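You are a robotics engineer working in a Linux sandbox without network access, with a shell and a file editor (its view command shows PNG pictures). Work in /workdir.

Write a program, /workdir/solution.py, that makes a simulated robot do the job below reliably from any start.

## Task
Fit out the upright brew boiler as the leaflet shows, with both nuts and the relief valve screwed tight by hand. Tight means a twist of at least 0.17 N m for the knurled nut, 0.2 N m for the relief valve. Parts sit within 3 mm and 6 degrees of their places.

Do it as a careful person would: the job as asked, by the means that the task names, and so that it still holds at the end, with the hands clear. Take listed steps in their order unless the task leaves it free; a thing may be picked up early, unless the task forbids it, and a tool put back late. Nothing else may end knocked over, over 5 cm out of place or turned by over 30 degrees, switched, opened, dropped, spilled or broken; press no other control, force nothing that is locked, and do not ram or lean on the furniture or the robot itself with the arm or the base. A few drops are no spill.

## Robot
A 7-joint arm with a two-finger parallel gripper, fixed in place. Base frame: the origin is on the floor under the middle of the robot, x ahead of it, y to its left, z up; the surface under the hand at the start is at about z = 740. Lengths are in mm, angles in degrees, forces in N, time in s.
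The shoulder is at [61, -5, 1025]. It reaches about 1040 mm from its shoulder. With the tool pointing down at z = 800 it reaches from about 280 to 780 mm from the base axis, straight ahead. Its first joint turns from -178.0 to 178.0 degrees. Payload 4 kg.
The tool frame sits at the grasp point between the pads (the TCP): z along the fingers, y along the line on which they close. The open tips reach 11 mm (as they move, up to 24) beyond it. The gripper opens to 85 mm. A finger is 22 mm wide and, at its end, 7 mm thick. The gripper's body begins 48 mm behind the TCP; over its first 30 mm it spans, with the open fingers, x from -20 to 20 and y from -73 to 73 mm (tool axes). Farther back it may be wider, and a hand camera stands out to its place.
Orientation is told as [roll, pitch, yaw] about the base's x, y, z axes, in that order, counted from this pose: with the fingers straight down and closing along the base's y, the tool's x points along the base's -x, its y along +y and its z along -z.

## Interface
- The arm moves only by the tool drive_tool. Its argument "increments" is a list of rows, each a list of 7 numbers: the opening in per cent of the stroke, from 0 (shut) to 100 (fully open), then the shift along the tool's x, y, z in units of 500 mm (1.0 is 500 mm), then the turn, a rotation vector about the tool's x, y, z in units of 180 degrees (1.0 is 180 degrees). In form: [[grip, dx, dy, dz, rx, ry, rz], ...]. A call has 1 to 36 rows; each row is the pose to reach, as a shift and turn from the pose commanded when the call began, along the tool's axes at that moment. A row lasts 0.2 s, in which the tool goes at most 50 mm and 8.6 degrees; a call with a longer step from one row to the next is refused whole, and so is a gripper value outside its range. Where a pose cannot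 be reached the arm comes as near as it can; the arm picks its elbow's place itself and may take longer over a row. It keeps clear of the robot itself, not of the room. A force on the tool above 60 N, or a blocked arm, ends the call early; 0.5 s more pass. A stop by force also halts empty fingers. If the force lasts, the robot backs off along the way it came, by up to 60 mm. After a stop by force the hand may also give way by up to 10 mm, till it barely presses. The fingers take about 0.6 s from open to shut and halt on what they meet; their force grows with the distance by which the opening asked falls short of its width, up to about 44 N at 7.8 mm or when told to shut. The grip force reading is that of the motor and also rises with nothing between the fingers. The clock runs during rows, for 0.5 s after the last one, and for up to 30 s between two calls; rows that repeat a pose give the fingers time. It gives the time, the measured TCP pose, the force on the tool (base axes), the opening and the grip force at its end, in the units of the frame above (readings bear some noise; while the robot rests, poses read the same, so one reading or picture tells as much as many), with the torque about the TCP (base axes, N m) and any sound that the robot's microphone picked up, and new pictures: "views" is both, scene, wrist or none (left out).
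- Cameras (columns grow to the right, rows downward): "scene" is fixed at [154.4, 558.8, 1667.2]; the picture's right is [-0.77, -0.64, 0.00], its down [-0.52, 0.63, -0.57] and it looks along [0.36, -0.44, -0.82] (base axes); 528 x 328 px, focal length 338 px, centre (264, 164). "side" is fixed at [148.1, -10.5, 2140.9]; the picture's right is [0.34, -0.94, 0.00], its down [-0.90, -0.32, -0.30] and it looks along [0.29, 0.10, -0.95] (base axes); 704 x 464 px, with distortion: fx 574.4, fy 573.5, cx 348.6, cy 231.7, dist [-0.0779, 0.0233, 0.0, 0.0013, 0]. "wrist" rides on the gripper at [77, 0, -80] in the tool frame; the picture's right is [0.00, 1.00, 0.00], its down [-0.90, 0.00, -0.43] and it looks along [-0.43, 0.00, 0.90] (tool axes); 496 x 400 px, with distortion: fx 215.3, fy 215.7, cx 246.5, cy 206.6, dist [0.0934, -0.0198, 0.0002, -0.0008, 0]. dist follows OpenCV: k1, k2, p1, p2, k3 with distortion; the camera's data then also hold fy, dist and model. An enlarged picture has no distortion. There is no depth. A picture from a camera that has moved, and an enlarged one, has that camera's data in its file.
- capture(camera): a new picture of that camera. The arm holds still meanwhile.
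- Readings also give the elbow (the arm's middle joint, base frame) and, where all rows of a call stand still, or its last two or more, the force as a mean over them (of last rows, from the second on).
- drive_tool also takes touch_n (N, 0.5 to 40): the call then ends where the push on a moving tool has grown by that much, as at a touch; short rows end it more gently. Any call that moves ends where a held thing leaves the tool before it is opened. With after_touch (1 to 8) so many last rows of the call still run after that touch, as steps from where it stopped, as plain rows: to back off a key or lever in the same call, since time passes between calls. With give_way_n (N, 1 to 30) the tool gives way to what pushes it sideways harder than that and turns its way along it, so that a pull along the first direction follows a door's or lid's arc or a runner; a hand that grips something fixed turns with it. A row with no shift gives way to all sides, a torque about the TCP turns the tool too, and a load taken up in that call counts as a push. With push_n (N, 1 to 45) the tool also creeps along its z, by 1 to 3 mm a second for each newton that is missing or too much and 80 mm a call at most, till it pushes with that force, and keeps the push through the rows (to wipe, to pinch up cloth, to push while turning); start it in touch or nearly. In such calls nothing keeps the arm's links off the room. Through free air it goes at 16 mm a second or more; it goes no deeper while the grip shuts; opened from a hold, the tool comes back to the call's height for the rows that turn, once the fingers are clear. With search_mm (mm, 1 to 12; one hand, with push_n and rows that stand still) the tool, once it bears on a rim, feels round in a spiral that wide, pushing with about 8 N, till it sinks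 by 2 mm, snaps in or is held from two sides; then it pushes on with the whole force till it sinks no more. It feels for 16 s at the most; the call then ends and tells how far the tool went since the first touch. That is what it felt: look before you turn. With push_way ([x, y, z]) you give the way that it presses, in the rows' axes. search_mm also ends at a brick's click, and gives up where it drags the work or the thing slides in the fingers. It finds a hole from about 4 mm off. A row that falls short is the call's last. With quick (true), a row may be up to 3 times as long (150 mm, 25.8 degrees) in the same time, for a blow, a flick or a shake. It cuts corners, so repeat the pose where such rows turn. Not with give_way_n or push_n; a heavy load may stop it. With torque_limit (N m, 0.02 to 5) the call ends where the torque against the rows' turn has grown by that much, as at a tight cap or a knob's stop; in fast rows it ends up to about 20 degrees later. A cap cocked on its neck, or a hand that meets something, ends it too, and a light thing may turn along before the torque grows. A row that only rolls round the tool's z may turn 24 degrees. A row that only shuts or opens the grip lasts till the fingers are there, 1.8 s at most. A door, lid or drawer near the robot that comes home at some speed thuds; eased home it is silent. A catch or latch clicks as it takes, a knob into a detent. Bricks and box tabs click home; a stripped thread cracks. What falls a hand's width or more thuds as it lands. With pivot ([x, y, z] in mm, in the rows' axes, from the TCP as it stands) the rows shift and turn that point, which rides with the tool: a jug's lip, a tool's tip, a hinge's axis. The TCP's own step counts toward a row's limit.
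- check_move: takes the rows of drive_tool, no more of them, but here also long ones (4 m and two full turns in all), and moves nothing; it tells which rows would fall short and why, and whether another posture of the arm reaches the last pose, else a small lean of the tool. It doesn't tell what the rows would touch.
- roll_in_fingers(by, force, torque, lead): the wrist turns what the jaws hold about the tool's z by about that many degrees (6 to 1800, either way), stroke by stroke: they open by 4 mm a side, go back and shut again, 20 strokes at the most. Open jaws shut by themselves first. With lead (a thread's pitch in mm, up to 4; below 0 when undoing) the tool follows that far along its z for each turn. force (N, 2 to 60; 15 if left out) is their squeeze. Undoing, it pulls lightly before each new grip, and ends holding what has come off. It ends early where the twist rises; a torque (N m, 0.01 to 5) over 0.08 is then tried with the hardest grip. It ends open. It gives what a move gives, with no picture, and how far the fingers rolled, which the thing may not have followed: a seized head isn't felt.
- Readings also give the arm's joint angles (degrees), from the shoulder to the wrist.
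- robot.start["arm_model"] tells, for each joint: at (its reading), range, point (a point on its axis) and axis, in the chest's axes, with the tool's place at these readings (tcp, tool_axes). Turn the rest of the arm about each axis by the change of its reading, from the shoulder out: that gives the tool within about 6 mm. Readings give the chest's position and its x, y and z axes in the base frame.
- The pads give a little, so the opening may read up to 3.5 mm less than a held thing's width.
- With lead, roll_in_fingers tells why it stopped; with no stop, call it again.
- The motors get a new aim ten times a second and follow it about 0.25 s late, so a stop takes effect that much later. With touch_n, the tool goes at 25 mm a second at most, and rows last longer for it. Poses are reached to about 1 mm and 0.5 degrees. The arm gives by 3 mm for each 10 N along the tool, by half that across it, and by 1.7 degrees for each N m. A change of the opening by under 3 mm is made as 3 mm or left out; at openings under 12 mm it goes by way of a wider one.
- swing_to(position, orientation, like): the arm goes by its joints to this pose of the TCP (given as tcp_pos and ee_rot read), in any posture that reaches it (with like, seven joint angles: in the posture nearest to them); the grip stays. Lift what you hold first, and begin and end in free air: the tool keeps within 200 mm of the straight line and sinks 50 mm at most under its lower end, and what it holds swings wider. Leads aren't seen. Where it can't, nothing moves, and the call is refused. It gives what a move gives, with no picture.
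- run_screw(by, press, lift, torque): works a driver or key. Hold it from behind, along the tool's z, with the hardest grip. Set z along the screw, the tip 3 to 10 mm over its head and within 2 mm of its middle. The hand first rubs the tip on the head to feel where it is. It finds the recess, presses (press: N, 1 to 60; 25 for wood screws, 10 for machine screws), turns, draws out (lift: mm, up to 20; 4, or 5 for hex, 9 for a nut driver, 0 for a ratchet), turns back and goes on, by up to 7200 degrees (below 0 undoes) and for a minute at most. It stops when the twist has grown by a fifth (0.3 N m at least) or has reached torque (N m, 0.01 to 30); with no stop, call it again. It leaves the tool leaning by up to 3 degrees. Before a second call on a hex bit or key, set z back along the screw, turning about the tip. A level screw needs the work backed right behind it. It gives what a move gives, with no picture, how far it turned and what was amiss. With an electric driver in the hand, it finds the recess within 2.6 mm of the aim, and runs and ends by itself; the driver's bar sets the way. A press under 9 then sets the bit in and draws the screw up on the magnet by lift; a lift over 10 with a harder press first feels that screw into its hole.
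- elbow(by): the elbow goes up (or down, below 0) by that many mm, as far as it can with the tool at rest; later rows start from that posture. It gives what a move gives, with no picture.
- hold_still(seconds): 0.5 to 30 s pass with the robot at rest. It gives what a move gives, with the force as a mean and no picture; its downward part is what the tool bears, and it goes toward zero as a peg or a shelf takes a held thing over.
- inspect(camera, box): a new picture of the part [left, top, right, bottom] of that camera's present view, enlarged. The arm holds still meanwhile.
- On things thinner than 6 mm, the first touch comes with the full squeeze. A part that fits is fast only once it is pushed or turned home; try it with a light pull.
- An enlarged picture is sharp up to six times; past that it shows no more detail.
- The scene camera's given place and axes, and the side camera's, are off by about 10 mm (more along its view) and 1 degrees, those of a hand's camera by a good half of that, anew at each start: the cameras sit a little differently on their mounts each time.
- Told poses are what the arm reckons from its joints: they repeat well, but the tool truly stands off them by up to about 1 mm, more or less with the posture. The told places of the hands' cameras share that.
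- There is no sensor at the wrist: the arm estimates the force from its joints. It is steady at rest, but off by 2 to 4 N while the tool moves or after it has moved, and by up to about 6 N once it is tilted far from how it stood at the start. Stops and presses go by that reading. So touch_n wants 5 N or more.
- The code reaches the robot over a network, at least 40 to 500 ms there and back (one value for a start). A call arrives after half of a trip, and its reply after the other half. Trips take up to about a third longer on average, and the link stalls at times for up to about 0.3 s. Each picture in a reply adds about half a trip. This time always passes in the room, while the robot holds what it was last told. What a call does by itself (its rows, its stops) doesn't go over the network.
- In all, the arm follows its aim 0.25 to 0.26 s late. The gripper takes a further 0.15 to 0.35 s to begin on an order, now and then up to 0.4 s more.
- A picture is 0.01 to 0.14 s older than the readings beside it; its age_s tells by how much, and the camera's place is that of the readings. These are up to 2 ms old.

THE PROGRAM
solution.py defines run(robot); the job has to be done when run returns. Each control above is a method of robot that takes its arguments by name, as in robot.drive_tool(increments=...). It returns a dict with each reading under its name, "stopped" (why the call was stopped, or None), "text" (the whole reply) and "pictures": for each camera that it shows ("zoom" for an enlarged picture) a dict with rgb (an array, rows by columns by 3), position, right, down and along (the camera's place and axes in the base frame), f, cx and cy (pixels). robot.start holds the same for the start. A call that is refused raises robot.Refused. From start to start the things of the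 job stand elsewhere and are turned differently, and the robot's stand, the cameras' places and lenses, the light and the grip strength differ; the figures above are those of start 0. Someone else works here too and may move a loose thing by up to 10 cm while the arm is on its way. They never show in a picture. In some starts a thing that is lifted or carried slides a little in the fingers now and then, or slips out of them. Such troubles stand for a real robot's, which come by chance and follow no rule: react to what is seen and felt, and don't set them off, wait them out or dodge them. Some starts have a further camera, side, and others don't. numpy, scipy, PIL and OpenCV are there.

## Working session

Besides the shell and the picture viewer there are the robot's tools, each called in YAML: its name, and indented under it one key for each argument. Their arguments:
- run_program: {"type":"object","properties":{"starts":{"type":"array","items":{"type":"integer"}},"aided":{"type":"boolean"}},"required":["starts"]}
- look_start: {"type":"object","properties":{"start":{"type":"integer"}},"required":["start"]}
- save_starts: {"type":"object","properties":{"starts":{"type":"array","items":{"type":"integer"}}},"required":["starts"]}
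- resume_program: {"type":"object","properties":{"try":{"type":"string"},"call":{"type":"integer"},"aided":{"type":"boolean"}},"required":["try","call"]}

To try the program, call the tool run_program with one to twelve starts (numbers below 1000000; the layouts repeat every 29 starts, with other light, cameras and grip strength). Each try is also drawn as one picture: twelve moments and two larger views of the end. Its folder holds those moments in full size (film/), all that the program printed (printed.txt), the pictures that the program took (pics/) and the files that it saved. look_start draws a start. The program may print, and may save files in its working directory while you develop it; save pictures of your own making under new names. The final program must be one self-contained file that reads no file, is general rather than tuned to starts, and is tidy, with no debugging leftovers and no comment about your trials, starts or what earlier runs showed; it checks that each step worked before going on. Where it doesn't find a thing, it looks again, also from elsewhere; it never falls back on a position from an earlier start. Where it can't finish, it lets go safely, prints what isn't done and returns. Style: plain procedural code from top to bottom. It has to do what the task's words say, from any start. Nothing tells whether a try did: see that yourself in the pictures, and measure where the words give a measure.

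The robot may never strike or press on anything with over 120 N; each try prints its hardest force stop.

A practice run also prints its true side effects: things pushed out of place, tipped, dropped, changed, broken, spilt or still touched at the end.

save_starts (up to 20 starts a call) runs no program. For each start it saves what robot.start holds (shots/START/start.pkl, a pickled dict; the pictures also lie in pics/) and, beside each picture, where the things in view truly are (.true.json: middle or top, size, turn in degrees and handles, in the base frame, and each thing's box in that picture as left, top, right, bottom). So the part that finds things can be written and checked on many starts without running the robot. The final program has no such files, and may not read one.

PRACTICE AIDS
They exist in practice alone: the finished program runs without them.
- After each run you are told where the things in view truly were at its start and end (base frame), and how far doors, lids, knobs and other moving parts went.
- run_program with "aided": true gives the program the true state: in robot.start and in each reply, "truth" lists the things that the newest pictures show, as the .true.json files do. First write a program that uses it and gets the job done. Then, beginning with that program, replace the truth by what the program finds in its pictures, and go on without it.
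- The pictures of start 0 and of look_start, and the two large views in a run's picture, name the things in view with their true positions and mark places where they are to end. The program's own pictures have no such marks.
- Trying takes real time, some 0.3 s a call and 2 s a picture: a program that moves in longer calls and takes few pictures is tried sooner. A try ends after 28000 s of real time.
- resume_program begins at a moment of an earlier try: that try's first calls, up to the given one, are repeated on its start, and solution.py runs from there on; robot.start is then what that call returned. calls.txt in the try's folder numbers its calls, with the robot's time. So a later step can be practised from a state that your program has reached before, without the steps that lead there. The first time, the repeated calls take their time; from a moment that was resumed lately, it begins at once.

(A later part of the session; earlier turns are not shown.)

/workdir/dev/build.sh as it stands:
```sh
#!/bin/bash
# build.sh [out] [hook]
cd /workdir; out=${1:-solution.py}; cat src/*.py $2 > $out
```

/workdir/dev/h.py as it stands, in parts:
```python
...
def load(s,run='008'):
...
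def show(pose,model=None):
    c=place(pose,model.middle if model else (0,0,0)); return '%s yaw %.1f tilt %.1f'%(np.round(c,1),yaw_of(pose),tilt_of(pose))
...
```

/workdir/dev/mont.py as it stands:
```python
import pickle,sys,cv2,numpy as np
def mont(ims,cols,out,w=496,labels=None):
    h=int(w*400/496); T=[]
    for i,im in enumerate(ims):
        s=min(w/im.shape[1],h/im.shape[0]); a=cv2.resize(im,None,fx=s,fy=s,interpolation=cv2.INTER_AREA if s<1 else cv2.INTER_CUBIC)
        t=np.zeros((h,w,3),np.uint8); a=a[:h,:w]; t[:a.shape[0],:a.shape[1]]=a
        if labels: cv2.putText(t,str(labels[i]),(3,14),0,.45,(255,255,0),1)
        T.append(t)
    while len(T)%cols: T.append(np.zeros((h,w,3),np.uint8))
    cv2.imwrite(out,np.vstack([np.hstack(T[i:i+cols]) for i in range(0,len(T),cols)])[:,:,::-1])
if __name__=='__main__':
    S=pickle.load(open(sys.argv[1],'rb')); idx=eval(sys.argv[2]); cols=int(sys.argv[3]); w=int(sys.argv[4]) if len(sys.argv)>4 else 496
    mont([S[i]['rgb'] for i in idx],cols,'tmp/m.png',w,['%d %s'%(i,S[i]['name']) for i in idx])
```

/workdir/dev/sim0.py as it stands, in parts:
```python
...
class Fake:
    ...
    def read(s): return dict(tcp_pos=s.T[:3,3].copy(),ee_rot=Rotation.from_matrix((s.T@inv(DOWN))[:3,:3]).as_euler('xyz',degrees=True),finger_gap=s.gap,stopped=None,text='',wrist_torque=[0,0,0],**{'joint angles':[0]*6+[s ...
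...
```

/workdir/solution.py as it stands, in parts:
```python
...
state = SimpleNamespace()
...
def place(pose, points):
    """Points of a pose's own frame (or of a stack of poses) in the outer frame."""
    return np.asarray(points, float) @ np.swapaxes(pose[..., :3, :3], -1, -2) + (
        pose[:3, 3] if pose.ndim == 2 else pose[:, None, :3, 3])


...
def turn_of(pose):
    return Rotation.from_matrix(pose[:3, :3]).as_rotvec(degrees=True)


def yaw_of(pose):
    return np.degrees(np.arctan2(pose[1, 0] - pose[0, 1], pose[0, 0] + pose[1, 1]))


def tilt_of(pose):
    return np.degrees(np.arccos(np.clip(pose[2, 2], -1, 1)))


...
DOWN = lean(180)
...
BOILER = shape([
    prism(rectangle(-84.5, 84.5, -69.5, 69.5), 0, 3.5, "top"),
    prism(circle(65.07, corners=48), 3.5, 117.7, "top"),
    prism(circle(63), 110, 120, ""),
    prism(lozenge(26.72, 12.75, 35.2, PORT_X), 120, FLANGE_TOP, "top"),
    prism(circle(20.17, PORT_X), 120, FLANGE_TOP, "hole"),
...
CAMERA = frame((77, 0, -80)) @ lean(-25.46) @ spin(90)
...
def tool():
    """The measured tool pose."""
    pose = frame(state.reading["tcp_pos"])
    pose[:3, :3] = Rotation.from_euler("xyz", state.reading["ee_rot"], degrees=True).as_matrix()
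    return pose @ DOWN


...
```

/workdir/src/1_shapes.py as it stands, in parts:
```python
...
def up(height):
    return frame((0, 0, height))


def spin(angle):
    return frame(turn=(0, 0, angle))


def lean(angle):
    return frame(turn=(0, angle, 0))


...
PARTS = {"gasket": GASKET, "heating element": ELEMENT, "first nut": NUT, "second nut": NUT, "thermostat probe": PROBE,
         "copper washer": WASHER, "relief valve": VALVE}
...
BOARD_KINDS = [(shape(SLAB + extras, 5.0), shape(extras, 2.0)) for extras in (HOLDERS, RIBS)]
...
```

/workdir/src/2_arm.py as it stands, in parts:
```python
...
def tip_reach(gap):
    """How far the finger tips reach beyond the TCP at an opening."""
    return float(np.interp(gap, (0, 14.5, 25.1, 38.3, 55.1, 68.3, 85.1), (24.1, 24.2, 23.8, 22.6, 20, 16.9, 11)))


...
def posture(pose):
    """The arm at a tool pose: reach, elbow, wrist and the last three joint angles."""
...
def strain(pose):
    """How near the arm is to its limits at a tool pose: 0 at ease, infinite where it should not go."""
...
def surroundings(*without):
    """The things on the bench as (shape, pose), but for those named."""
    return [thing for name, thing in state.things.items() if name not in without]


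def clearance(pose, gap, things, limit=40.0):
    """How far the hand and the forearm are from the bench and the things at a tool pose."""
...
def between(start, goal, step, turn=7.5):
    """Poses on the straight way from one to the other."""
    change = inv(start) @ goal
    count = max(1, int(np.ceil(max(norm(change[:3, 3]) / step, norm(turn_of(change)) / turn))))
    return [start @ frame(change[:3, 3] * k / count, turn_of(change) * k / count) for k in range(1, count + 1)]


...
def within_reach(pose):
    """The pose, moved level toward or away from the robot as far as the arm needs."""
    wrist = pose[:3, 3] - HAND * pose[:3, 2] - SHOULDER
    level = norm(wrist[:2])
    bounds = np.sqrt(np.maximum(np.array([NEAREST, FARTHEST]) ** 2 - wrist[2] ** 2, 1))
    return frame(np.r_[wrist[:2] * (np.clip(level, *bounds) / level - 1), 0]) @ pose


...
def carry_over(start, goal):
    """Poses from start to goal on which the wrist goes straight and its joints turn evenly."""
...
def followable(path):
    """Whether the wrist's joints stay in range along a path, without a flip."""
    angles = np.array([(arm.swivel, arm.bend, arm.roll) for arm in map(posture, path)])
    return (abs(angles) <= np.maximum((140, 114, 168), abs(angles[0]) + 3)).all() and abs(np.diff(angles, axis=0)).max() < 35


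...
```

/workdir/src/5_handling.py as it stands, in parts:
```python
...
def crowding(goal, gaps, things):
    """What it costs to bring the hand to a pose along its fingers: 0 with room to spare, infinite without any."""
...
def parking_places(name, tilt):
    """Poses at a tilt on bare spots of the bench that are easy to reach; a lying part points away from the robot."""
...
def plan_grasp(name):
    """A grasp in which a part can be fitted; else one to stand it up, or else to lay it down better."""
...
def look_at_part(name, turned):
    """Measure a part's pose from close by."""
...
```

```bash
cd /workdir; cat dev/h.py; echo ------; cat dev/sim0.py; echo -----; cat dev/hook_collect.py; echo ----
```

```text
import glob,pickle,sys,time
sys.path.insert(0,'/workdir/dev')
from mont import mont
for _f in sorted(glob.glob('/workdir/src/*.py')): exec(compile(open(_f).read(),_f,'exec'))
np.set_printoptions(precision=2,suppress=True,linewidth=170)
def revive(p):
    if hasattr(p,'jpg'): p.rgb=cv2.imdecode(p.jpg,1)
    rgb=p.rgb=p.rgb.astype(np.float32); smooth=np.log(cv2.GaussianBlur(rgb,(0,0),0.8)+8)
    p.logs=cv2.GaussianBlur(np.log(rgb+25),(0,0),0.8); p.tint=smooth[...,:2]-smooth[...,1:]
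    if not hasattr(p,'hand'): p.hand=[(fingers(p.gap),p.tool)]
    return p
def load(s,run='008'):
    D=pickle.load(open('/workdir/runs/%s_start%d/data.pkl'%(run,s),'rb'))
    for k,v in D.items():
        if k=='truth': continue
        for p in (v if isinstance(v,list) else [v]): revive(p)
    state.camera=CAMERA.copy(); state.things={}; state.fitted={}; balance_colours(D['sweep'])
    for k,v in D.items():
        if k=='truth': continue
        for p in (v if isinstance(v,list) else [v]): sort_colours(p)
    return D
def tpose(t): return frame((t['centre'][0],t['centre'][1],TABLE),(0,0,t['yaw']))
def overlay(p,things,scale=2,gain=1.,crop=None):
    im=cv2.resize(np.clip(p.rgb*gain,0,255).astype(np.uint8),None,fx=scale,fy=scale,interpolation=cv2.INTER_CUBIC); eye=eye_of(p); U=[]
    for model,pose in things:
        sight=place(inv(pose),eye[:3,3])-model.edges[:,:3]
        one,other=(sight*model.edges[:,6:9]).sum(1)>0,(sight*model.edges[:,9:12]).sum(1)>0
        e=model.edges[(one!=other)|(one&(model.edges[:,12]>0))]; P=place(pose,e[:,:3]); P=P[~hidden(things,P,eye[:3,3])]
        for u in (pixels(p,P)+.5)*scale-.5:
            if abs(u).max()<5000: cv2.circle(im,(int(round(u[0])),int(round(u[1]))),1 if scale>1 else 0,(255,0,255),-1); U.append(u)
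    if crop and U:
        U=np.array(U); a=np.maximum(U.min(0)-crop,0).astype(int); b=(U.max(0)+crop).astype(int); c=im[a[1]:b[1],a[0]:b[0]]
        if c.size: im=c
    return im
def show(pose,model=None):
    c=place(pose,model.middle if model else (0,0,0)); return '%s yaw %.1f tilt %.1f'%(np.round(c,1),yaw_of(pose),tilt_of(pose))
def delta():
    d=inv(CAMERA)@state.camera; return np.r_[d[:3,3],turn_of(d)]
------
# planner-only dry run on the saved layouts, with a kinematic stand-in for the robot
exec(open('/workdir/dev/h.py').read())
import json,traceback
class Fake:
    Refused=type('Refused',(Exception,),{})
    def __init__(s): s.T=frame((450,100,1080),(0,0,-90))@DOWN; s.t=0; s.gap=85.; s.q7=posture(s.T).roll
    def read(s): return dict(tcp_pos=s.T[:3,3].copy(),ee_rot=Rotation.from_matrix((s.T@inv(DOWN))[:3,:3]).as_euler('xyz',degrees=True),finger_gap=s.gap,stopped=None,text='',wrist_torque=[0,0,0],**{'joint angles':[0]*6+[s.q7]})
    def drive_tool(s,increments,**k):
        T0=s.T; last=T0
        for r in increments:
            T=T0@frame(np.array(r[1:4])*500,np.array(r[4:])*180); d=inv(last)@T; w=turn_of(d)
            assert norm(d[:3,3])<=50 and (norm(w)<=8.6 or (norm(w[:2])<.01 and abs(w[2])<=24)),(d[:3,3],w)
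            a=posture(T); s.q7+=wrap(a.roll-s.q7); assert abs(s.q7)<176 and 255<a.reach<728,(s.q7,a.reach); last=T; s.t+=.2
        s.T=last; s.t+=.7; s.gap=max(increments[-1][0]*.85,s.width); r=s.read()
        if k.get('touch_n')==5: r['stopped']='asked'; s.T=up(6)@s.T
        return r
def layout(s):
    T={}
    for f in glob.glob('/workdir/shots/%d/pics/*.true.json'%s):
        d=json.load(open(f))
        if isinstance(d,dict): d=d.get('things') or d.get('truth') or list(d.values())[0]
        for t in d: T[(t['name'],tuple(t['centre']))]=t
    return list(T.values())
snap_at=lambda *a:None; sort_colours=lambda p:p; explain=lambda *a:None; look_at_held=lambda:None; track_boiler=lambda *a:True
locate=lambda m,sp,p,th,g:(g,1); fit=lambda m,p,*a:(p,1)
_pick=pick
def pick(name,plan):
    R.width=plan.hold.width-.5; _pick(name,plan)
    g=inv(state.held[1]); L.append('%s(a%.0f s%.0f)'%(name.split()[-1][:4],tilt_of(g@DOWN),tilt_of(plan.goal@DOWN)))
def scene(s,rng):
    L=layout(s); g=lambda n:[t for t in L if n in t['name']]; th={}
    b=g('boiler')[0]; th['boiler']=BOILER,tpose(b)
    if rng.random()<FLIP: th['boiler']=BOILER,tpose(b)@spin(rng.uniform(0,360))
    th['leaflet']=LEAFLET,frame((b['centre'][0]+233,b['centre'][1]+rng.uniform(-80,80),TABLE),(0,0,-88))@frame((0,-96,0))@LEAFLET_SLOPE
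    if distance([th['leaflet']],np.linspace(np.r_[g('element')[0]['centre'][:2],740],np.r_[g('element')[0]['centre'][:2],840],9))<50: del th['leaflet']
    p,k=g('probe')[0],g('gasket')[0]
    th['board 1']=BOARD_KINDS[0][0],tpose(p)@frame((50,-45,0)); th['board 2']=BOARD_KINDS[1][0],tpose(k)@frame((45,-45,0))
    th['gasket']=GASKET,tpose(k)@up(16); th['thermostat probe']=PROBE,tpose(p)@up(12.4); th['copper washer']=WASHER,tpose(g('washer')[0])@up(16)
    for n,t in [('heating element',g('element')[0]),('relief valve',g('valve')[0]),('first nut',g('nut')[0]),('second nut',g('nut')[1])]:
        m=PARTS[n]; mid=np.array([0,0,50.5]) if m is ELEMENT else m.middle; opts=[]
        for a in rng.permutation(72)*5 if t['tilt'] else [t['yaw']]:
            P=frame(t['centre'],(0,0,a))@lean(t['tilt'])@spin(rng.choice([66,114]) if m is ELEMENT and t['tilt'] else 0)@frame(-mid)
            opts.append((min(-1.5,distance(list(th.values()),place(P,m.corners))),P))
        th[n]=m,max(opts,key=lambda o:o[0])[1]
    return th
seed=int(sys.argv[2]) if len(sys.argv)>2 else 0; FLIP=.0 if seed==0 else 1
for s in eval(sys.argv[1]):
    rng=np.random.default_rng(s+100*seed); R=Fake(); R.width=0; L=[]; t0=time.time()
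    vars(state).update(robot=R,reading=R.read(),camera=CAMERA,opening=85.,held=None,width=0,things=scene(s,rng),fitted={})
    b=state.things['boiler'][1]; state.bare=(GROUND[...,0]>b[0,3]-280)&(GROUND[...,0]<b[0,3]+135)&(abs(GROUND[...,1]-b[1,3]-60)<540)
    for n,z in (('boiler',(180,150)),('board 1',(175,195)),('board 2',(175,195))): state.bare&=~within(state.things[n][1],z)
    try:
        for name in STEPS:
            take(name); put_in(name); draw_back(30)
            if STEPS[name].thread:
                run_,tilt=strokes(name); L.append('[%d/%d]'%(7.83*(len(run_)-1),tilt)); travel(within_reach(run_[0]@up(-25))); settle(run_[0]); turn_hand(-7.83*(len(run_)-1),tilt); draw_back(30)
            check(name)
    except (Trouble,AssertionError) as e: L.append('FAIL %s %r @%s'%(name,e,[f.name for f in traceback.extract_tb(e.__traceback__)][1:]))
    pickle.dump((state.things,state.bare,R.T),open('tmp/fail%d.pkl'%s,'wb'))
    print(s,'%.0fs cpu %.0f'%(R.t,time.time()-t0),' '.join(L),flush=True)
-----
import pickle
LOG=open('log.txt','w')
def log(*a):
    LOG.write(' '.join(str(x) for x in a)+'\n'); LOG.flush()
def run(robot):
    state.robot,state.reading,state.held,state.things,state.opening=robot,robot.start,None,{},85.
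    state.aim=tool(); state.camera=CAMERA; state.lens=robot.start['pictures']['wrist']
    truth={}
    def add(r):
        for t in r.get('truth') or []: truth[(t['name'],tuple(t['centre']))]=t
    add(robot.start)
    ins=robot.inspect
    class W:
        def __getattr__(s,k): return getattr(robot,k)
        def inspect(s,**k):
            r=ins(**k); add(r); W.last=r.get('truth'); return r
    state.robot=W()
    log('start',state.reading['joint angles']); unwind(); log('unwound',state.reading['t'],state.reading['joint angles'])
    D=dict(sweep=sweep()); log('swept',state.reading['t'],state.reading['joint angles'])
    D['truth']=list(truth.values())
    def view(name,p,yaw,d,tilt,rad):
        az=np.degrees(np.arctan2(p[1],p[0]-60))
        R=spin(yaw+az)@DOWN@lean(tilt); G=frame(np.array(p)-d*(R@CAMERA)[:3,2]-(R@CAMERA)[:3,3])@R
        G=within_reach(G)
        if not np.isfinite(strain(G)) or clearance(G,85,surroundings())<20: log('skip',name,yaw); return
        try: travel(G)
        except Trouble as e: log('trouble',name,yaw,e); return
        e1=tool()[:3,3]-G[:3,3]; drive([G]*3); e2=tool()[:3,3]-G[:3,3]; a=posture(G)
        log(name,state.reading['t'],np.round(e1,1),np.round(e2,1),np.round([a.reach,a.swivel,a.bend,a.roll]),state.reading['joint angles'])
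        pic=snap_at(p,rad); pic.truth=W.last; D.setdefault(name,[]).append(pic)
    for t in D['truth']:
        c=t['centre']
        if t['name']=='leaflet': state.things['leaflet']=(LEAFLET,frame((c[0],c[1],TABLE),(0,0,t['yaw']))@frame((0,-96,0))@LEAFLET_SLOPE)
        elif t['name']=='upright brew boiler': state.things['boiler']=(BOILER,frame((c[0],c[1],TABLE),(0,0,t['yaw']))); b=np.array([c[0],c[1],868.])
        elif t['name']=='kitting board' and t['size'][2]>50: state.things['b1']=(HOLDER_BOARD,frame((c[0],c[1],TABLE),(0,0,t['yaw'])))
    for yaw,d,tilt in ((-260,220,0),(-310,230,-22),(-170,220,0),(-90,220,0),(-50,230,-22)): view('boiler',b,yaw,d,tilt,78)
    grip(55); D['pads']=snap_at(place(tool(),(11,0,0)),45); grip(85)
    for i,t in enumerate(sorted(D['truth'],key=lambda t:-t['centre'][1])):
        if t['name'] in('leaflet','upright brew boiler','kitting board'): continue
        for yaw in ((-50,-120) if i%2 else (-120,-50)): view('%s %d'%(t['name'],i),t['centre'],yaw,230+max(t['size'])*.3,0 if yaw<-100 else -8,max(t['size'])/2+25)
    for v in D.values():
        for p in (v if isinstance(v,list) else [v]):
            if hasattr(p,'logs'): p.logs=None; p.rgb=p.rgb.astype(np.uint8)
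    pickle.dump(D,open('data.pkl','wb'))
----
```

View /workdir/start0/pics/000_scene.png

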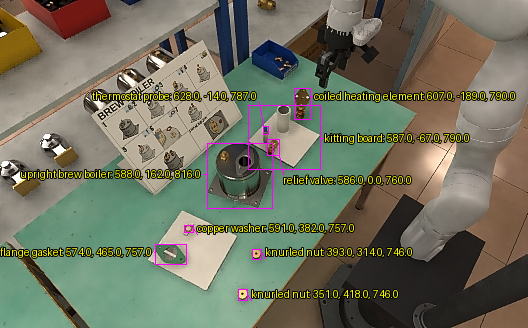

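```bash
cd /workdir; cat > dev/hook_log.py <<'EOF'


# ======== dev hook
import pickle, traceback, time as _time
np.set_printoptions(precision=1, suppress=True, linewidth=200)
LOG = open('log.txt', 'w'); PICS = []; EVENTS = []; DEPTH = [0]; TRUTH = {}; CALLS = [0]
def log(*a):
    LOG.write('%6.1f #%d ' % (state.reading['t'] if hasattr(state, 'reading') else 0, CALLS[0]) + '  ' * DEPTH[0] + ' '.join(str(x) for x in a) + '\n'); LOG.flush()
def _sh(pose, model=None):
    if pose is None: return 'None'
    return '%s yaw %.1f tilt %.1f' % (place(pose, model.middle if model else (0, 0, 0)), yaw_of(pose), tilt_of(pose))
def _nm(model):
    return next((n for n, m in [*PARTS.items(), ('boiler', BOILER)] if m is model), '?')
def _truth(name):
    return [(t['centre'], t.get('yaw'), t.get('tilt')) for t in TRUTH.get('last', []) if name.split()[-1] in t['name']]
class _Robot:
    def __init__(s, r): s.r = r; s.start = r.start; s.Refused = r.Refused
    def __getattr__(s, k):
        f = getattr(s.r, k)
        def call(**kw):
            r = f(**kw); CALLS[0] += 1
            if r.get('truth'): TRUTH['last'] = r['truth']
            if k == 'drive_tool':
                lim = {a: b for a, b in kw.items() if a != 'increments'}
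                log('. drive n=%d g=%.1f' % (len(kw['increments']), kw['increments'][-1][0] * .85), lim or '', '->', r['tcp_pos'], r['ee_rot'], 'gap', r['finger_gap'], 'F', r['force'], 'T', r['wrist_torque'], 'q', np.round(r['joint angles']).astype(int), r['stopped'] or '', [l for l in r['text'].split('\n') if 'ound' in l or 'reach' in l] or '')
            elif k != 'inspect': log('. ' + k, kw, r.get('joint angles'), r.get('stopped'), r.get('text', '')[-300:].replace('\n', '|') if k in ('roll_in_fingers',) else '')
            return r
        return call
def _wrap(fname, before=None, after=None):
    f = globals()[fname]
    def g(*a, **k):
        if before is not None: log('>', fname, before(*a, **k))
        DEPTH[0] += 1; t0 = _time.process_time()
        try: r = f(*a, **k)
        finally: DEPTH[0] -= 1
        if after: log('<', fname, after(r, *a, **k), 'cpu %.1f' % (_time.process_time() - t0))
        return r
    globals()[fname] = g
_snap = snap
def snap(box):
    p = _snap(box)
    p.id = len(PICS)
    PICS.append(dict(jpg=cv2.imencode('.jpg', p.rgb.astype(np.uint8), [1, 97])[1], f=p.f, centre=p.centre, size=p.size, tool=p.tool.copy(), gap=p.gap, id=p.id,
                     held=state.held and (_nm(state.held[0]), state.held[1]), truth=TRUTH.get('last'), camera=state.camera, cast=state.cast,
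                     things={n: (next((i for i, k in enumerate(BOARD_KINDS) if k[0] is m), None) if n.startswith('board') else m.bodies[0].outline if n.startswith('bin') else None, w) for n, (m, w) in state.things.items()}))
    log('snap', p.id)
    return p
_first = lambda *a, **k: a[0] if a and isinstance(a[0], str) else ''
for _n in 'install take put_in tighten check recover park pick'.split():
    if _n in globals(): _wrap(_n, _first)
_wrap('survey', _first, lambda r, *a: '\n' + ''.join('        %s %s\n' % (n, _sh(w, m)) for n, (m, w) in state.things.items()) + ' cam %s %s' % ((inv(CAMERA) @ state.camera)[:3, 3], turn_of(inv(CAMERA) @ state.camera).round(2).tolist()))
_wrap('locate', None, lambda r, m, *a: '%s %s sure %.2f truth %s' % (_nm(m), _sh(r[0], m), r[1], _truth(_nm(m))))
_wrap('track_boiler', None, lambda r, *a: '%s %s truth %s' % (r, _sh(state.things['boiler'][1]), _truth('boiler')))
_wrap('plan_grasp', None, lambda r, n: '%s parking %s slant %.0f goal %s' % (n, r[1], tilt_of(r[0].goal @ DOWN), r[0].goal[:3, 3]))
_fit = fit
def fit(model, pose, pictures, spread, *a, **k):
    r = _fit(model, pose, pictures, spread, *a, **k)
    if len(pictures) <= 2 and traceback.extract_stack()[-2].name not in ('<genexpr>', 'refine'):
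        d = inv(pose) @ r[0]; log('fit', _nm(model), _sh(r[0], model), 'moved', d[:3, 3], turn_of(d), 'support %.2f' % r[1])
    return r
_wrap('refine', None, None)
_lah = look_at_held
def look_at_held(*a):
    g = state.held[1]; _lah(*a); d = state.held[1] @ inv(g); m = state.held[0]
    log('held moved', place(state.held[1], m.anchor) - place(g, m.anchor), turn_of(d), 'world', _sh(tool() @ state.held[1], m), 'truth', _truth(_nm(m)))
_print = print
def print(*a):
    log('PRINT', *a); _print('%.0f' % state.reading['t'], *a)
_run = run
def run(robot):
    try: _run(_Robot(robot))
    except Exception: log(traceback.format_exc()); _print(traceback.format_exc()[-900:])
    finally:
        log('END cpu %.0f' % _time.process_time())
        pickle.dump(dict(pics=PICS, bare=getattr(state, 'bare', None), bench=getattr(state, 'bench', None)), open('data.pkl', 'wb'))
EOF
dev/build.sh solution.py dev/hook_log.py; python -c "import ast;ast.parse(open('solution.py').read())"; cat src/5_handling.py | tail -c 50 | od -c | tail -3
```

```text
0000040                                               r   e   t   u   r
0000060   n  \n
0000062
```

run_program:
  starts: [1,2,5,17]
  aided: true

```text
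start 1: the program ran to its end; ended at 329 s after 210 calls; force stops 0; side effects: none; picture: runs/009_start1/film.png
truly, at the start (base frame, mm): upright brew boiler middle [601.0, 154.0, 816.0], turned -60.0 degrees; flange gasket middle [629.0, 450.0, 757.0], turned -84.0 degrees; coiled heating element middle [723.0, -123.0, 790.0], turned -103.0 degrees; thermostat probe middle [638.0, -55.0, 787.0], turned -79.0 degrees; copper washer middle [636.0, 365.0, 757.0], turned -84.0 degrees; knurled nut middle [456.0, 539.0, 746.0], turned 103.0 degrees; knurled nut middle [500.0, 411.0, 754.0], turned -34.0 degrees; relief valve middle [447.0, -25.0, 752.0], turned -95.0 degrees; kitting board middle [604.0, -113.0, 790.0], turned -79.0 degrees
truly, at the end (base frame, mm): upright brew boiler middle [601.0, 154.0, 816.0], turned -60.0 degrees; flange gasket middle [629.0, 450.0, 757.0], turned -84.0 degrees; coiled heating element middle [723.0, -123.0, 790.0], turned -103.0 degrees; thermostat probe middle [638.0, -55.0, 787.0], turned -79.0 degrees; copper washer middle [636.0, 365.0, 757.0], turned -84.0 degrees; knurled nut middle [456.0, 539.0, 746.0], turned 103.0 degrees; knurled nut middle [500.0, 411.0, 754.0], turned -34.0 degrees; relief valve middle [447.0, -25.0, 752.0], turned -95.0 degrees; leaflet middle [838.0, 290.0, 873.0], turned -86.0 degrees; kitting board middle [604.0, -113.0, 790.0], turned -79.0 degrees; kitting board middle [591.0, 400.0, 748.0], turned -84.0 degrees
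40 Looking again: no clear way for the hand.
74 Looking again: no clear way for the hand.
110 Looking again: no clear way for the hand.
110 Trouble with the gasket: the gasket was not found.
149 Looking again: no clear way for the hand.
183 Looking again: no clear way for the hand.
219 Looking again: no clear way for the hand.
219 Trouble with the gasket: the gasket was not found.
257 Looking again: no clear way for the hand.
292 Looking again: no clear way for the hand.
329 Looking again: no clear way for the hand.
329 Trouble with the gasket: the gasket was not found.

start 2: the program ran to its end; ended at 337 s after 210 calls; force stops 0; side effects: none; picture: runs/009_start2/film.png
truly, at the start (base frame, mm): upright brew boiler middle [566.0, 125.0, 816.0], turned 131.0 degrees; flange gasket middle [609.0, 423.0, 757.0], turned -90.0 degrees; coiled heating element middle [587.0, -252.0, 790.0], turned 119.0 degrees; thermostat probe middle [584.0, -92.0, 787.0], turned -75.0 degrees; copper washer middle [605.0, 338.0, 757.0], turned -90.0 degrees; knurled nut middle [391.0, 293.0, 746.0], turned -10.0 degrees; knurled nut middle [541.0, 320.0, 754.0], turned -4.0 degrees; relief valve middle [332.0, -68.0, 752.0], turned -64.0 degrees; kitting board middle [554.0, -152.0, 790.0], turned -75.0 degrees; leaflet middle [799.0, 46.0, 873.0], turned -88.0 degrees
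truly, at the end (base frame, mm): upright brew boiler middle [566.0, 125.0, 816.0], turned 131.0 degrees; flange gasket middle [609.0, 423.0, 757.0], turned -90.0 degrees; coiled heating element middle [587.0, -252.0, 790.0], turned 119.0 degrees; thermostat probe middle [584.0, -92.0, 787.0], turned -75.0 degrees; copper washer middle [605.0, 338.0, 757.0], turned -90.0 degrees; knurled nut middle [391.0, 293.0, 746.0], turned -10.0 degrees; knurled nut middle [541.0, 320.0, 754.0], turned -4.0 degrees; relief valve middle [332.0, -68.0, 752.0], turned -64.0 degrees; leaflet middle [799.0, 46.0, 873.0], turned -88.0 degrees; kitting board middle [554.0, -152.0, 790.0], turned -75.0 degrees; kitting board middle [564.0, 378.0, 748.0], turned -90.0 degrees
39 Looking again: no clear way for the hand.
75 Looking again: no clear way for the hand.
112 Looking again: no clear way for the hand.
112 Trouble with the gasket: the gasket was not found.
150 Looking again: no clear way for the hand.
188 Looking again: no clear way for the hand.
224 Looking again: no clear way for the hand.
224 Trouble with the gasket: the gasket was not found.
262 Looking again: no clear way for the hand.
298 Looking again: no clear way for the hand.
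337 Looking again: no clear way for the hand.
337 Trouble with the gasket: the gasket was not found.

start 5: the program ran to its end; ended at 345 s after 210 calls; force stops 0; side effects: none; picture: runs/009_start5/film.png
truly, at the start (base frame, mm): upright brew boiler middle [704.0, 129.0, 816.0], turned 78.0 degrees; flange gasket middle [643.0, 377.0, 757.0], turned -93.0 degrees; coiled heating element middle [520.0, -122.0, 790.0], turned 171.0 degrees; thermostat probe middle [759.0, -59.0, 787.0], turned -65.0 degrees; copper washer middle [636.0, 293.0, 757.0], turned -93.0 degrees; knurled nut middle [638.0, 516.0, 746.0], turned -104.0 degrees; knurled nut middle [594.0, 309.0, 754.0], turned -83.0 degrees; relief valve middle [577.0, -19.0, 752.0], turned 28.0 degrees
truly, at the end (base frame, mm): upright brew boiler middle [704.0, 129.0, 816.0], turned 78.0 degrees; flange gasket middle [643.0, 377.0, 757.0], turned -93.0 degrees; coiled heating element middle [520.0, -122.0, 790.0], turned 171.0 degrees; thermostat probe middle [759.0, -59.0, 787.0], turned -65.0 degrees; copper washer middle [636.0, 293.0, 757.0], turned -93.0 degrees; knurled nut middle [638.0, 516.0, 746.0], turned -104.0 degrees; knurled nut middle [594.0, 309.0, 754.0], turned -83.0 degrees; relief valve middle [577.0, -19.0, 752.0], turned 28.0 degrees; leaflet middle [1003.0, 127.0, 873.0], turned -89.0 degrees; kitting board middle [738.0, -123.0, 790.0], turned -65.0 degrees; kitting board middle [597.0, 335.0, 748.0], turned -93.0 degrees
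45 Looking again: no clear way for the hand.
83 Looking again: no clear way for the hand.
120 Looking again: no clear way for the hand.
120 Trouble with the gasket: the gasket was not found.
160 Looking again: no clear way for the hand.
197 Looking again: no clear way for the hand.
233 Looking again: no clear way for the hand.
233 Trouble with the gasket: the gasket was not found.
271 Looking again: no clear way for the hand.
309 Looking again: no clear way for the hand.
345 Looking again: no clear way for the hand.
345 Trouble with the gasket: the gasket was not found.

start 17: the program ran to its end; ended at 419 s after 210 calls; force stops 0; side effects: none; picture: runs/009_start17/film.png
truly, at the start (base frame, mm): upright brew boiler middle [616.0, 63.0, 816.0], turned -102.0 degrees; flange gasket middle [648.0, 354.0, 757.0], turned -96.0 degrees; coiled heating element middle [418.0, -5.0, 790.0], turned 118.0 degrees; thermostat probe middle [627.0, -165.0, 787.0], turned -111.0 degrees; copper washer middle [636.0, 269.0, 757.0], turned -96.0 degrees; knurled nut middle [420.0, 244.0, 746.0], turned -101.0 degrees; knurled nut middle [373.0, 142.0, 746.0], turned -13.0 degrees; relief valve middle [368.0, -107.0, 752.0], turned -138.0 degrees; kitting board middle [600.0, 313.0, 748.0], turned -96.0 degrees
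truly, at the end (base frame, mm): upright brew boiler middle [616.0, 63.0, 816.0], turned -102.0 degrees; flange gasket middle [648.0, 354.0, 757.0], turned -96.0 degrees; coiled heating element middle [418.0, -5.0, 790.0], turned 118.0 degrees; thermostat probe middle [627.0, -165.0, 787.0], turned -111.0 degrees; copper washer middle [636.0, 269.0, 757.0], turned -96.0 degrees; knurled nut middle [420.0, 244.0, 746.0], turned -101.0 degrees; knurled nut middle [373.0, 142.0, 746.0], turned -13.0 degrees; relief valve middle [368.0, -107.0, 752.0], turned -138.0 degrees; leaflet middle [826.0, 70.0, 873.0], turned -88.0 degrees; kitting board middle [568.0, -196.0, 790.0], turned -111.0 degrees; kitting board middle [600.0, 313.0, 748.0], turned -96.0 degrees
46 Looking again: no clear way for the hand.
90 Looking again: no clear way for the hand.
136 Looking again: no clear way for the hand.
136 Trouble with the gasket: the gasket was not found.
184 Looking again: no clear way for the hand.
230 Looking again: no clear way for the hand.
276 Looking again: no clear way for the hand.
276 Trouble with the gasket: the gasket was not found.
324 Looking again: no clear way for the hand.
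372 Looking again: no clear way for the hand.
418 Looking again: no clear way for the hand.
418 Trouble with the gasket: the gasket was not found.
```

```bash
cd /workdir; ls runs/009_start1; head -50 runs/009_start1/log.txt | cut -c1-260; grep -n "END" runs/009_start*/log.txt
```

```text
calls.txt
data.pkl
film
film.png
log.txt
pics
printed.txt
solution.py
   0.0 #1 . swing_to {'position': [450, 100, 1080], 'orientation': [0, 0, -90], 'like': [14.381394591090604, 20.0, 0.0, 80.0, 0.0, 81.54950629691191, 75.6186054089094]} [13.3, 12.6, -1.4, 85.9, 0.4, 81.5, 75.3] None 
   6.5 #1 > install gasket
   6.5 #1   > survey gasket
   6.5 #2     . drive n=1 g=85.0  -> [449.8, 100.1, 1080.1] [0.1, -0.1, -90.0] gap 85.2 F [-3.5, -1.0, 0.6] T [0.16, -0.56, -0.1] q [13 12 -1 86  0 82 75]  
   7.2 #3     . drive n=11 g=85.0  -> [490.1, -220.8, 1068.9] [-0.2, 0.4, -84.3] gap 85.2 F [-1.4, 0.5, 0.6] T [-0.07, -0.22, -0.01] q [-22  24   8  72  -4  85 126]  
  10.0 #4     snap 0
  10.0 #5     . drive n=6 g=85.0  -> [489.1, -48.9, 1070.4] [0.3, -0.4, -76.9] gap 85.2 F [-0.2, -1.3, 1.6] T [0.17, -0.04, 0.01] q [ -6  16   1  83   0  81 110]  
  11.9 #6     snap 1
  11.9 #7     . drive n=6 g=85.0  -> [490.1, 120.4, 1069.3] [-0.2, 0.0, -69.8] gap 85.2 F [-1.1, -0.9, -0.1] T [0.12, -0.18, 0.05] q [11 19 -6 79  2 82 93]  
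  13.7 #8     snap 2
  13.7 #9     . drive n=6 g=85.0  -> [490.3, 289.6, 1070.9] [0.0, 0.3, -63.9] gap 85.2 F [-1.5, -1.2, 1.0] T [0.16, -0.17, 0.02] q [29 30 -9 63  4 88 79]  
  15.8 #10     snap 3
  15.8 #11     . drive n=9 g=85.0  -> [488.8, 459.5, 1068.6] [-0.1, -0.4, -59.0] gap 85.2 F [-2.4, -1.8, -0.6] T [0.31, -0.37, 0.04] q [ 46  52  -9  22   7 107  72]  
  18.2 #12     snap 4
  18.2 #13     . drive n=26 g=85.0  -> [568.5, 376.2, 1070.0] [-0.3, -0.2, 117.0] gap 85.2 F [-3.8, -0.5, 1.7] T [0.06, -0.53, -0.09] q [ 38  52  12  21 -10 108 -97]  
  24.1 #14     snap 5
  24.1 #15     . drive n=6 g=85.0  -> [600.9, 229.6, 1069.6] [0.3, -0.1, 112.7] gap 85.2 F [-4.7, -0.4, 1.3] T [-0.01, -0.69, 0.06] q [ 28  41  13  42  -9  97 -86]  
  26.1 #16     snap 6
  26.1 #17     . drive n=6 g=85.0  -> [599.1, 60.8, 1070.5] [-0.1, 0.1, 107.2] gap 85.2 F [0.4, 0.1, 1.5] T [0.04, 0.08, 0.13] q [ 15  33  18  58 -10  91 -73]  
  28.0 #18     snap 7
  28.0 #19     . drive n=6 g=85.0  -> [600.3, -110.9, 1069.9] [0.0, -0.2, 101.3] gap 85.2 F [-1.3, 0.6, 0.8] T [-0.13, -0.28, -0.05] q [ -2  35  20  55 -12  92 -60]  
  30.0 #20     snap 8
  30.0 #21     . drive n=6 g=85.0  -> [598.8, -280.1, 1070.3] [0.3, 0.1, 95.8] gap 85.2 F [-1.7, -0.4, 1.5] T [0.1, -0.25, 0.01] q [-21  46  21  34 -15 102 -51]  
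  31.9 #22     snap 9
  31.9 #23     . drive n=15 g=85.0  -> [608.8, 133.9, 993.9] [-0.2, -0.2, 105.5] gap 85.2 F [-0.6, -0.7, 0.1] T [0.05, -0.09, 0.0] q [ 22  38  16  64 -10  80 -81]  
  40.3 #24     snap 10
  40.3 #24     PRINT Looking again: no clear way for the hand.
  40.3 #25     . drive n=1 g=85.0  -> [608.9, 134.0, 994.0] [-0.2, -0.2, 105.5] gap 85.2 F [-0.6, -0.7, 0.1] T [0.09, -0.07, -0.02] q [ 22  38  16  64 -10  80 -81]  
  41.2 #26     . drive n=25 g=85.0  -> [640.6, -150.0, 1071.5] [0.2, -0.4, -79.4] gap 85.2 F [-0.4, -0.6, 1.1] T [0.07, -0.04, 0.05] q [-20  44 -19  37  13  99 110]  
  46.7 #27     snap 11
  46.7 #28     . drive n=6 g=85.0  -> [640.8, 20.7, 1069.9] [-0.1, 0.1, -74.3] gap 85.2 F [-1.3, -1.0, 2.0] T [0.21, -0.14, -0.02] q [ -6  41 -20  44  13  96  97]  
  48.8 #29     snap 12
  48.8 #30     . drive n=6 g=85.0  -> [641.1, 189.8, 1070.2] [0.0, 0.1, -69.2] gap 85.2 F [-2.0, -1.4, -0.3] T [0.29, -0.32, -0.06] q [ 13  47 -20  32  15 102  88]  
  50.8 #31     snap 13
  50.8 #32     . drive n=6 g=85.0  -> [597.0, 333.4, 1069.4] [0.2, -0.2, -64.4] gap 85.2 F [-1.1, -2.0, 0.4] T [0.41, -0.11, -0.01] q [ 29  53 -19  20  16 108  80]  
  52.8 #33     snap 14
  52.8 #34     . drive n=5 g=85.0  -> [526.6, 426.6, 1070.5] [-0.3, -0.1, -60.7] gap 85.2 F [0.5, -0.7, 3.1] T [0.18, 0.11, -0.03] q [ 40  54 -19  17  16 110  74]  
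  54.4 #35     snap 15
  54.4 #36     . drive n=27 g=85.0  -> [430.1, 329.9, 1069.0] [0.1, -0.3, 118.9] gap 85.2 F [-2.3, 0.9, 1.5] T [-0.1, -0.39, -0.02] q [ 49  26  13  69  -6  86 -98]  
  60.5 #37     snap 16
  60.5 #38     . drive n=6 g=85.0  -> [429.5, 160.0, 1070.1] [-0.2, -0.2, 112.8] gap 85.2 F [-1.6, -0.9, 1.1] T [0.02, -0.3, -0.12] q [ 37  13  18  88  -4  80 -86]  
  62.4 #39     snap 17
  62.4 #40     . drive n=6 g=85.0  -> [429.9, -10.0, 1071.3] [-0.3, 0.1, 104.3] gap 85.2 F [-1.2, -0.4, 0.5] T [0.02, -0.25, 0.04] q [ 21   8  27  94  -4  79 -70]  
  64.4 #41     snap 18
  64.4 #42     . drive n=6 g=85.0  -> [429.5, -180.2, 1070.1] [0.2, 0.1, 96.7] gap 85.2 F [-0.8, 0.1, 0.3] T [-0.01, -0.13, -0.01] q [  0  15  35  87  -8  81 -48]  
  66.3 #43     snap 19
  66.3 #44     . drive n=6 g=85.0  -> [429.4, -350.1, 1070.5] [0.2, -0.1, 90.2] gap 85.2 F [-2.3, -0.4, 0.8] T [0.12, -0.3, 0.07] q [-22  30  40  66 -19  89 -32]  
  68.1 #45     snap 20
  68.1 #46     . drive n=17 g=85.0  -> [607.5, 133.8, 992.2] [-0.2, 0.3, 106.1] gap 85.2 F [-1.3, -1.5, 0.7] T [0.26, -0.12, 0.02] q [ 28  38  28  64 -17  81 -76]  
  73.9 #47     snap 21
runs/009_start1/log.txt:229: 328.7 #210 END cpu 30
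runs/009_start17/log.txt:229: 418.0 #210 END cpu 35
runs/009_start2/log.txt:229: 337.2 #210 END cpu 41
runs/009_start5/log.txt:229: 344.7 #210 END cpu 24
```

```bash
cd /workdir; cat > dev/d1.py <<'EOF'
exec(open('/workdir/dev/h.py').read())
s=int(sys.argv[1]); name=sys.argv[2]
state.things,state.bare,T=pickle.load(open('tmp/fail%d.pkl'%s,'rb')); state.held=None; state.camera=CAMERA; state.opening=50
state.reading=dict(tcp_pos=T[:3,3],ee_rot=Rotation.from_matrix((T@inv(DOWN))[:3,:3]).as_euler('xyz',degrees=True),finger_gap=50)
for n,(m,w) in state.things.items(): print(n,show(w,m),w[:3,2])
a=posture(T); print(show(T),T[:3,2],a.reach,a.swivel,a.bend,a.roll)
model,pose=state.things[name]; job=STEPS[name]
for where in job.turning:
  for turn,tilt,depth in product(where.turns, where.leans, where.depths[:1]):
    goal = pose @ up(where.height) @ spin(turn) @ DOWN @ lean(tilt) @ up(depth - tip_reach(where.width))
    slant=tilt_of(goal@DOWN)
    if slant<60:
        w=where.width; a=posture(goal)
        own=clearance(goal,w+2,[(model,pose)],1); cr=crowding(goal,(w,w+12),surroundings(name))
        if np.isfinite(cr):
          tg=parking_places(name,0); g=inv(goal)@pose
          st=[strain(t@inv(g)) for t in tg]; 
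          print(turn,tilt,'slant %.0f strain %.1f own %.1f crowd %.1f'%(slant,strain(goal),own,cr),np.round([a.reach,a.swivel,a.bend,a.roll]),'targets ok',np.isfinite(st).sum(),[round(crowding(t@inv(g),(w+7,),surroundings(name)),1) for t,x in zip(tg,st) if np.isfinite(x)][:5])
EOF
python dev/d1.py 0 "relief valve"
```

```text
boiler [588.  162.  815.8] yaw 21.0 tilt 0.0 [0. 0. 1.]
board 1 [586.6 -67.  790. ] yaw -86.0 tilt 0.0 [0. 0. 1.]
board 2 [540.3 411.  748. ] yaw -77.0 tilt 0.0 [0. 0. 1.]
gasket [567.4 154.1 867.4] yaw 21.0 tilt 0.0 [0. 0. 1.]
heating element [567.4 154.1 837.2] yaw 21.0 tilt 0.0 [0. 0. 1.]
first nut [554.6 187.6 884. ] yaw 21.0 tilt 0.0 [0. 0. 1.]
second nut [580.4 120.5 884. ] yaw 66.0 tilt 0.0 [0. 0. 1.]
thermostat probe [567.4 154.1 869. ] yaw 21.0 tilt 0.0 [0. 0. 1.]
copper washer [626.3 176.8 868.1] yaw 81.0 tilt 0.0 [0. 0. 1.]
relief valve [ 456.  -232.   748.2] yaw -30.4 tilt 93.0 [ 0.86 -0.5  -0.05]
[ 467.9 -238.9  822.5] yaw 149.6 tilt 177.0 [-0.05  0.03 -1.  ] 500.3693692183499 -7.13987723559694e-16 48.46453520606119 1.305018825284905e-14
```

```bash
cd /workdir; python - <<'EOF'
import re
p='dev/sim0.py'; s=open(p).read()
s=s.replace("""        s.T=last; s.t+=.7; s.gap=max(increments[-1][0]*.85,s.width); r=s.read()
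        if k.get('touch_n')==5: r['stopped']='asked'; s.T=up(6)@s.T
""","""        s.T=up(6)@last if k.get('touch_n')==5 else last; s.t+=.7; s.gap=max(increments[-1][0]*.85,s.width); r=s.read()
        if k.get('touch_n')==5: r['stopped']='asked'
""")
open(p,'w').write(s)
EOF
(python dev/sim0.py "[0,3,9]" > tmp/a.txt &  python dev/sim0.py "[12,15,10]" > tmp/b.txt; wait); cat tmp/a.txt tmp/b.txt
```

```text
0 271s cpu 6 gask(a0 s0) elem(a0 s0) nut(a0 s0) [281/0] nut(a0 s0) [281/0] prob(a0 s0) wash(a0 s0) valv(a90 s15) valv(a75 s18) valv(a0 s0) [281/0]
3 278s cpu 6 gask(a18 s18) elem(a0 s0) nut(a0 s0) [281/0] nut(a0 s0) [281/0] prob(a0 s0) wash(a6 s6) valv(a90 s3) valv(a75 s18) valv(a0 s0) [281/0]
9 86s cpu 4 gask(a12 s12) elem(a62 s23) elem(a75 s8) FAIL heating element Trouble('no clear way for the hand') @['take', 'look_at_part', 'two_pictures', 'travel']
12 271s cpu 6 gask(a0 s0) elem(a0 s0) nut(a0 s0) [281/0] nut(a0 s0) [281/0] prob(a0 s0) wash(a0 s0) valv(a90 s3) valv(a60 s33) valv(a0 s0) [281/0]
15 273s cpu 6 gask(a0 s0) elem(a18 s18) nut(a0 s0) [281/0] nut(a28 s9) [281/0] prob(a0 s0) wash(a0 s0) valv(a105 s12) valv(a60 s33) valv(a0 s0) [281/0]
10 55s cpu 1 gask(a18 s18) elem(a75 s12) FAIL heating element Trouble('no clear way for the hand') @['take', 'look_at_part', 'two_pictures', 'travel']
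```

```bash
cd /workdir; cat > dev/d2.py <<'EOF'
exec(open('/workdir/dev/h.py').read())
s=int(sys.argv[1]); name=sys.argv[2]
state.things,state.bare,T=pickle.load(open('tmp/fail%d.pkl'%s,'rb')); state.held=None; state.camera=CAMERA; state.opening=54
state.reading=dict(tcp_pos=T[:3,3],ee_rot=Rotation.from_matrix((T@inv(DOWN))[:3,:3]).as_euler('xyz',degrees=True),finger_gap=54)
for n,(m,w) in state.things.items(): print(n,show(w,m),w[:3,2])
def P(T): a=posture(T); return '%s z%s %s cl %.0f'%(T[:3,3],T[:3,2],np.round([a.reach,a.swivel,a.bend,a.roll]),clearance(T,54,surroundings()))
print(P(T))
def travel(goal):
    print('goal',P(goal)); start=T
    for height in (0,900,1050):
        tops = [within_reach(up(max(0, height - pose[2, 3])) @ pose) for pose in (start, goal)]
        path = between(start, tops[0], 30) + carry_over(*tops) + between(tops[1], goal, 30)
        print(height,followable([start]+path))
        for p in path[::2]: print('   ',P(p))
    sys.exit()
look_at_part(name, plan_grasp(name)[0].goal)
EOF
python dev/d2.py 10 "heating element"
```

```text
boiler [615.  193.  815.8] yaw 84.0 tilt 0.0 [0. 0. 1.]
board 1 [ 570.3 -122.5  790. ] yaw -101.0 tilt 0.0 [0. 0. 1.]
board 2 [609.  414.3 748. ] yaw -103.0 tilt 0.0 [0. 0. 1.]
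thermostat probe [624.  -82.  787.2] yaw -101.0 tilt 0.0 [0. 0. 1.]
copper washer [640.9 364.9 757.1] yaw -103.0 tilt 0.0 [0. 0. 1.]
relief valve [ 498. -185.  760.] yaw -100.0 tilt 93.0 [-0.17 -0.98 -0.05]
first nut [392. 372. 746.] yaw 76.0 tilt 0.0 [0. 0. 1.]
second nut [431. 268. 746.] yaw -77.0 tilt 0.0 [0. 0. 1.]
gasket [612.7 171.  867.4] yaw -96.0 tilt 0.0 [0. 0. 1.]
heating element [424. 556. 794.] yaw 86.8 tilt 0.0 [ 0. -0.  1.]
[366.79 574.82 808.14] z[ 0.92 -0.3  -0.26] [ 682.  -68.   93. -130.] cl 13
goal [334.14 561.04 942.01] z[-0.  0. -1.] [664.   0.  80. -67.] cl 40
0 True
    [366.79 574.82 808.14] z[ 0.92 -0.3  -0.26] [ 682.  -68.   93. -130.] cl 13
    [372.05 527.28 816.92] z[ 0.83 -0.41 -0.39] [ 662.  -59.   92. -121.] cl -0
    [368.38 489.31 825.68] z[ 0.71 -0.49 -0.52] [ 647.  -50.   90. -113.] cl -1
    [358.43 464.97 835.04] z[ 0.57 -0.52 -0.64] [ 637.  -41.   88. -105.] cl 21
    [345.67 457.05 846.46] z[ 0.42 -0.5  -0.76] [633. -32.  86. -96.] cl 38
    [334.03 466.79 862.29] z[ 0.27 -0.42 -0.87] [635. -23.  85. -88.] cl 40
    [327.43 493.68 885.58] z[ 0.14 -0.29 -0.95] [643. -14.  83. -80.] cl 40
    [329.25 535.55 919.74] z[ 0.04 -0.11 -0.99] [656.  -5.  81. -71.] cl 40
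    [334.14 561.04 942.01] z[-0.  0. -1.] [664.   0.  80. -67.] cl 40
900 True
    [366.79 574.82 831.1 ] z[ 0.92 -0.3  -0.26] [ 678.  -68.   94. -129.] cl 6
    [366.79 574.82 877.03] z[ 0.92 -0.3  -0.26] [ 672.  -68.   95. -127.] cl 27
    [371.35 551.8  895.88] z[ 0.87 -0.35 -0.33] [ 662.  -64.   94. -121.] cl 38
    [372.57 512.14 888.55] z[ 0.76 -0.43 -0.48] [ 650.  -54.   92. -113.] cl 28
    [365.47 484.78 883.38] z[ 0.62 -0.47 -0.63] [ 642.  -44.   90. -105.] cl 39
    [353.58 472.97 882.01] z[ 0.47 -0.46 -0.76] [639. -34.  88. -96.] cl 40
    [341.08 478.34 886.62] z[ 0.31 -0.39 -0.87] [640. -25.  86. -88.] cl 40
    [332.26 500.65 899.85] z[ 0.17 -0.27 -0.95] [646. -15.  83. -80.] cl 40
    [330.98 537.89 924.51] z[ 0.05 -0.1  -0.99] [657.  -5.  81. -71.] cl 40
    [334.14 561.04 942.01] z[-0.  0. -1.] [664.   0.  80. -67.] cl 40
1050 True
    [366.79 574.82 835.01] z[ 0.92 -0.3  -0.26] [ 678.  -68.   94. -129.] cl 6
    [366.79 574.82 888.76] z[ 0.92 -0.3  -0.26] [ 671.  -69.   95. -126.] cl 39
    [366.79 574.82 942.51] z[ 0.92 -0.3  -0.26] [ 669.  -69.   96. -122.] cl 40
    [366.79 574.82 996.25] z[ 0.92 -0.3  -0.26] [ 671.  -70.   98. -117.] cl 40
    [ 366.79  574.82 1050.  ] z[ 0.92 -0.3  -0.26] [ 677.  -70.  100. -112.] cl 40
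    [ 374.01  531.3  1033.09] z[ 0.82 -0.39 -0.43] [ 670.  -60.  100. -105.] cl 40
    [ 370.65  499.49 1018.92] z[ 0.68 -0.44 -0.59] [667. -49. 100. -98.] cl 40
    [ 360.27  483.02 1009.5 ] z[ 0.52 -0.44 -0.73] [668. -38. 100. -91.] cl 40
    [ 347.23  483.87 1007.22] z[ 0.35 -0.38 -0.85] [674. -27. 100. -84.] cl 40
    [ 336.25  502.33 1014.65] z[ 0.19 -0.27 -0.94] [685. -16. 100. -77.] cl 40
    [ 332.08  537.46 1034.48] z[ 0.06 -0.1  -0.99] [700.  -5. 100. -71.] cl 40
    [ 334.14  561.04 1023.  ] z[-0.  0. -1.] [696.   0.  94. -67.] cl 40
    [334.14 561.04 969.01] z[-0.  0. -1.] [674.   0.  85. -67.] cl 40
```

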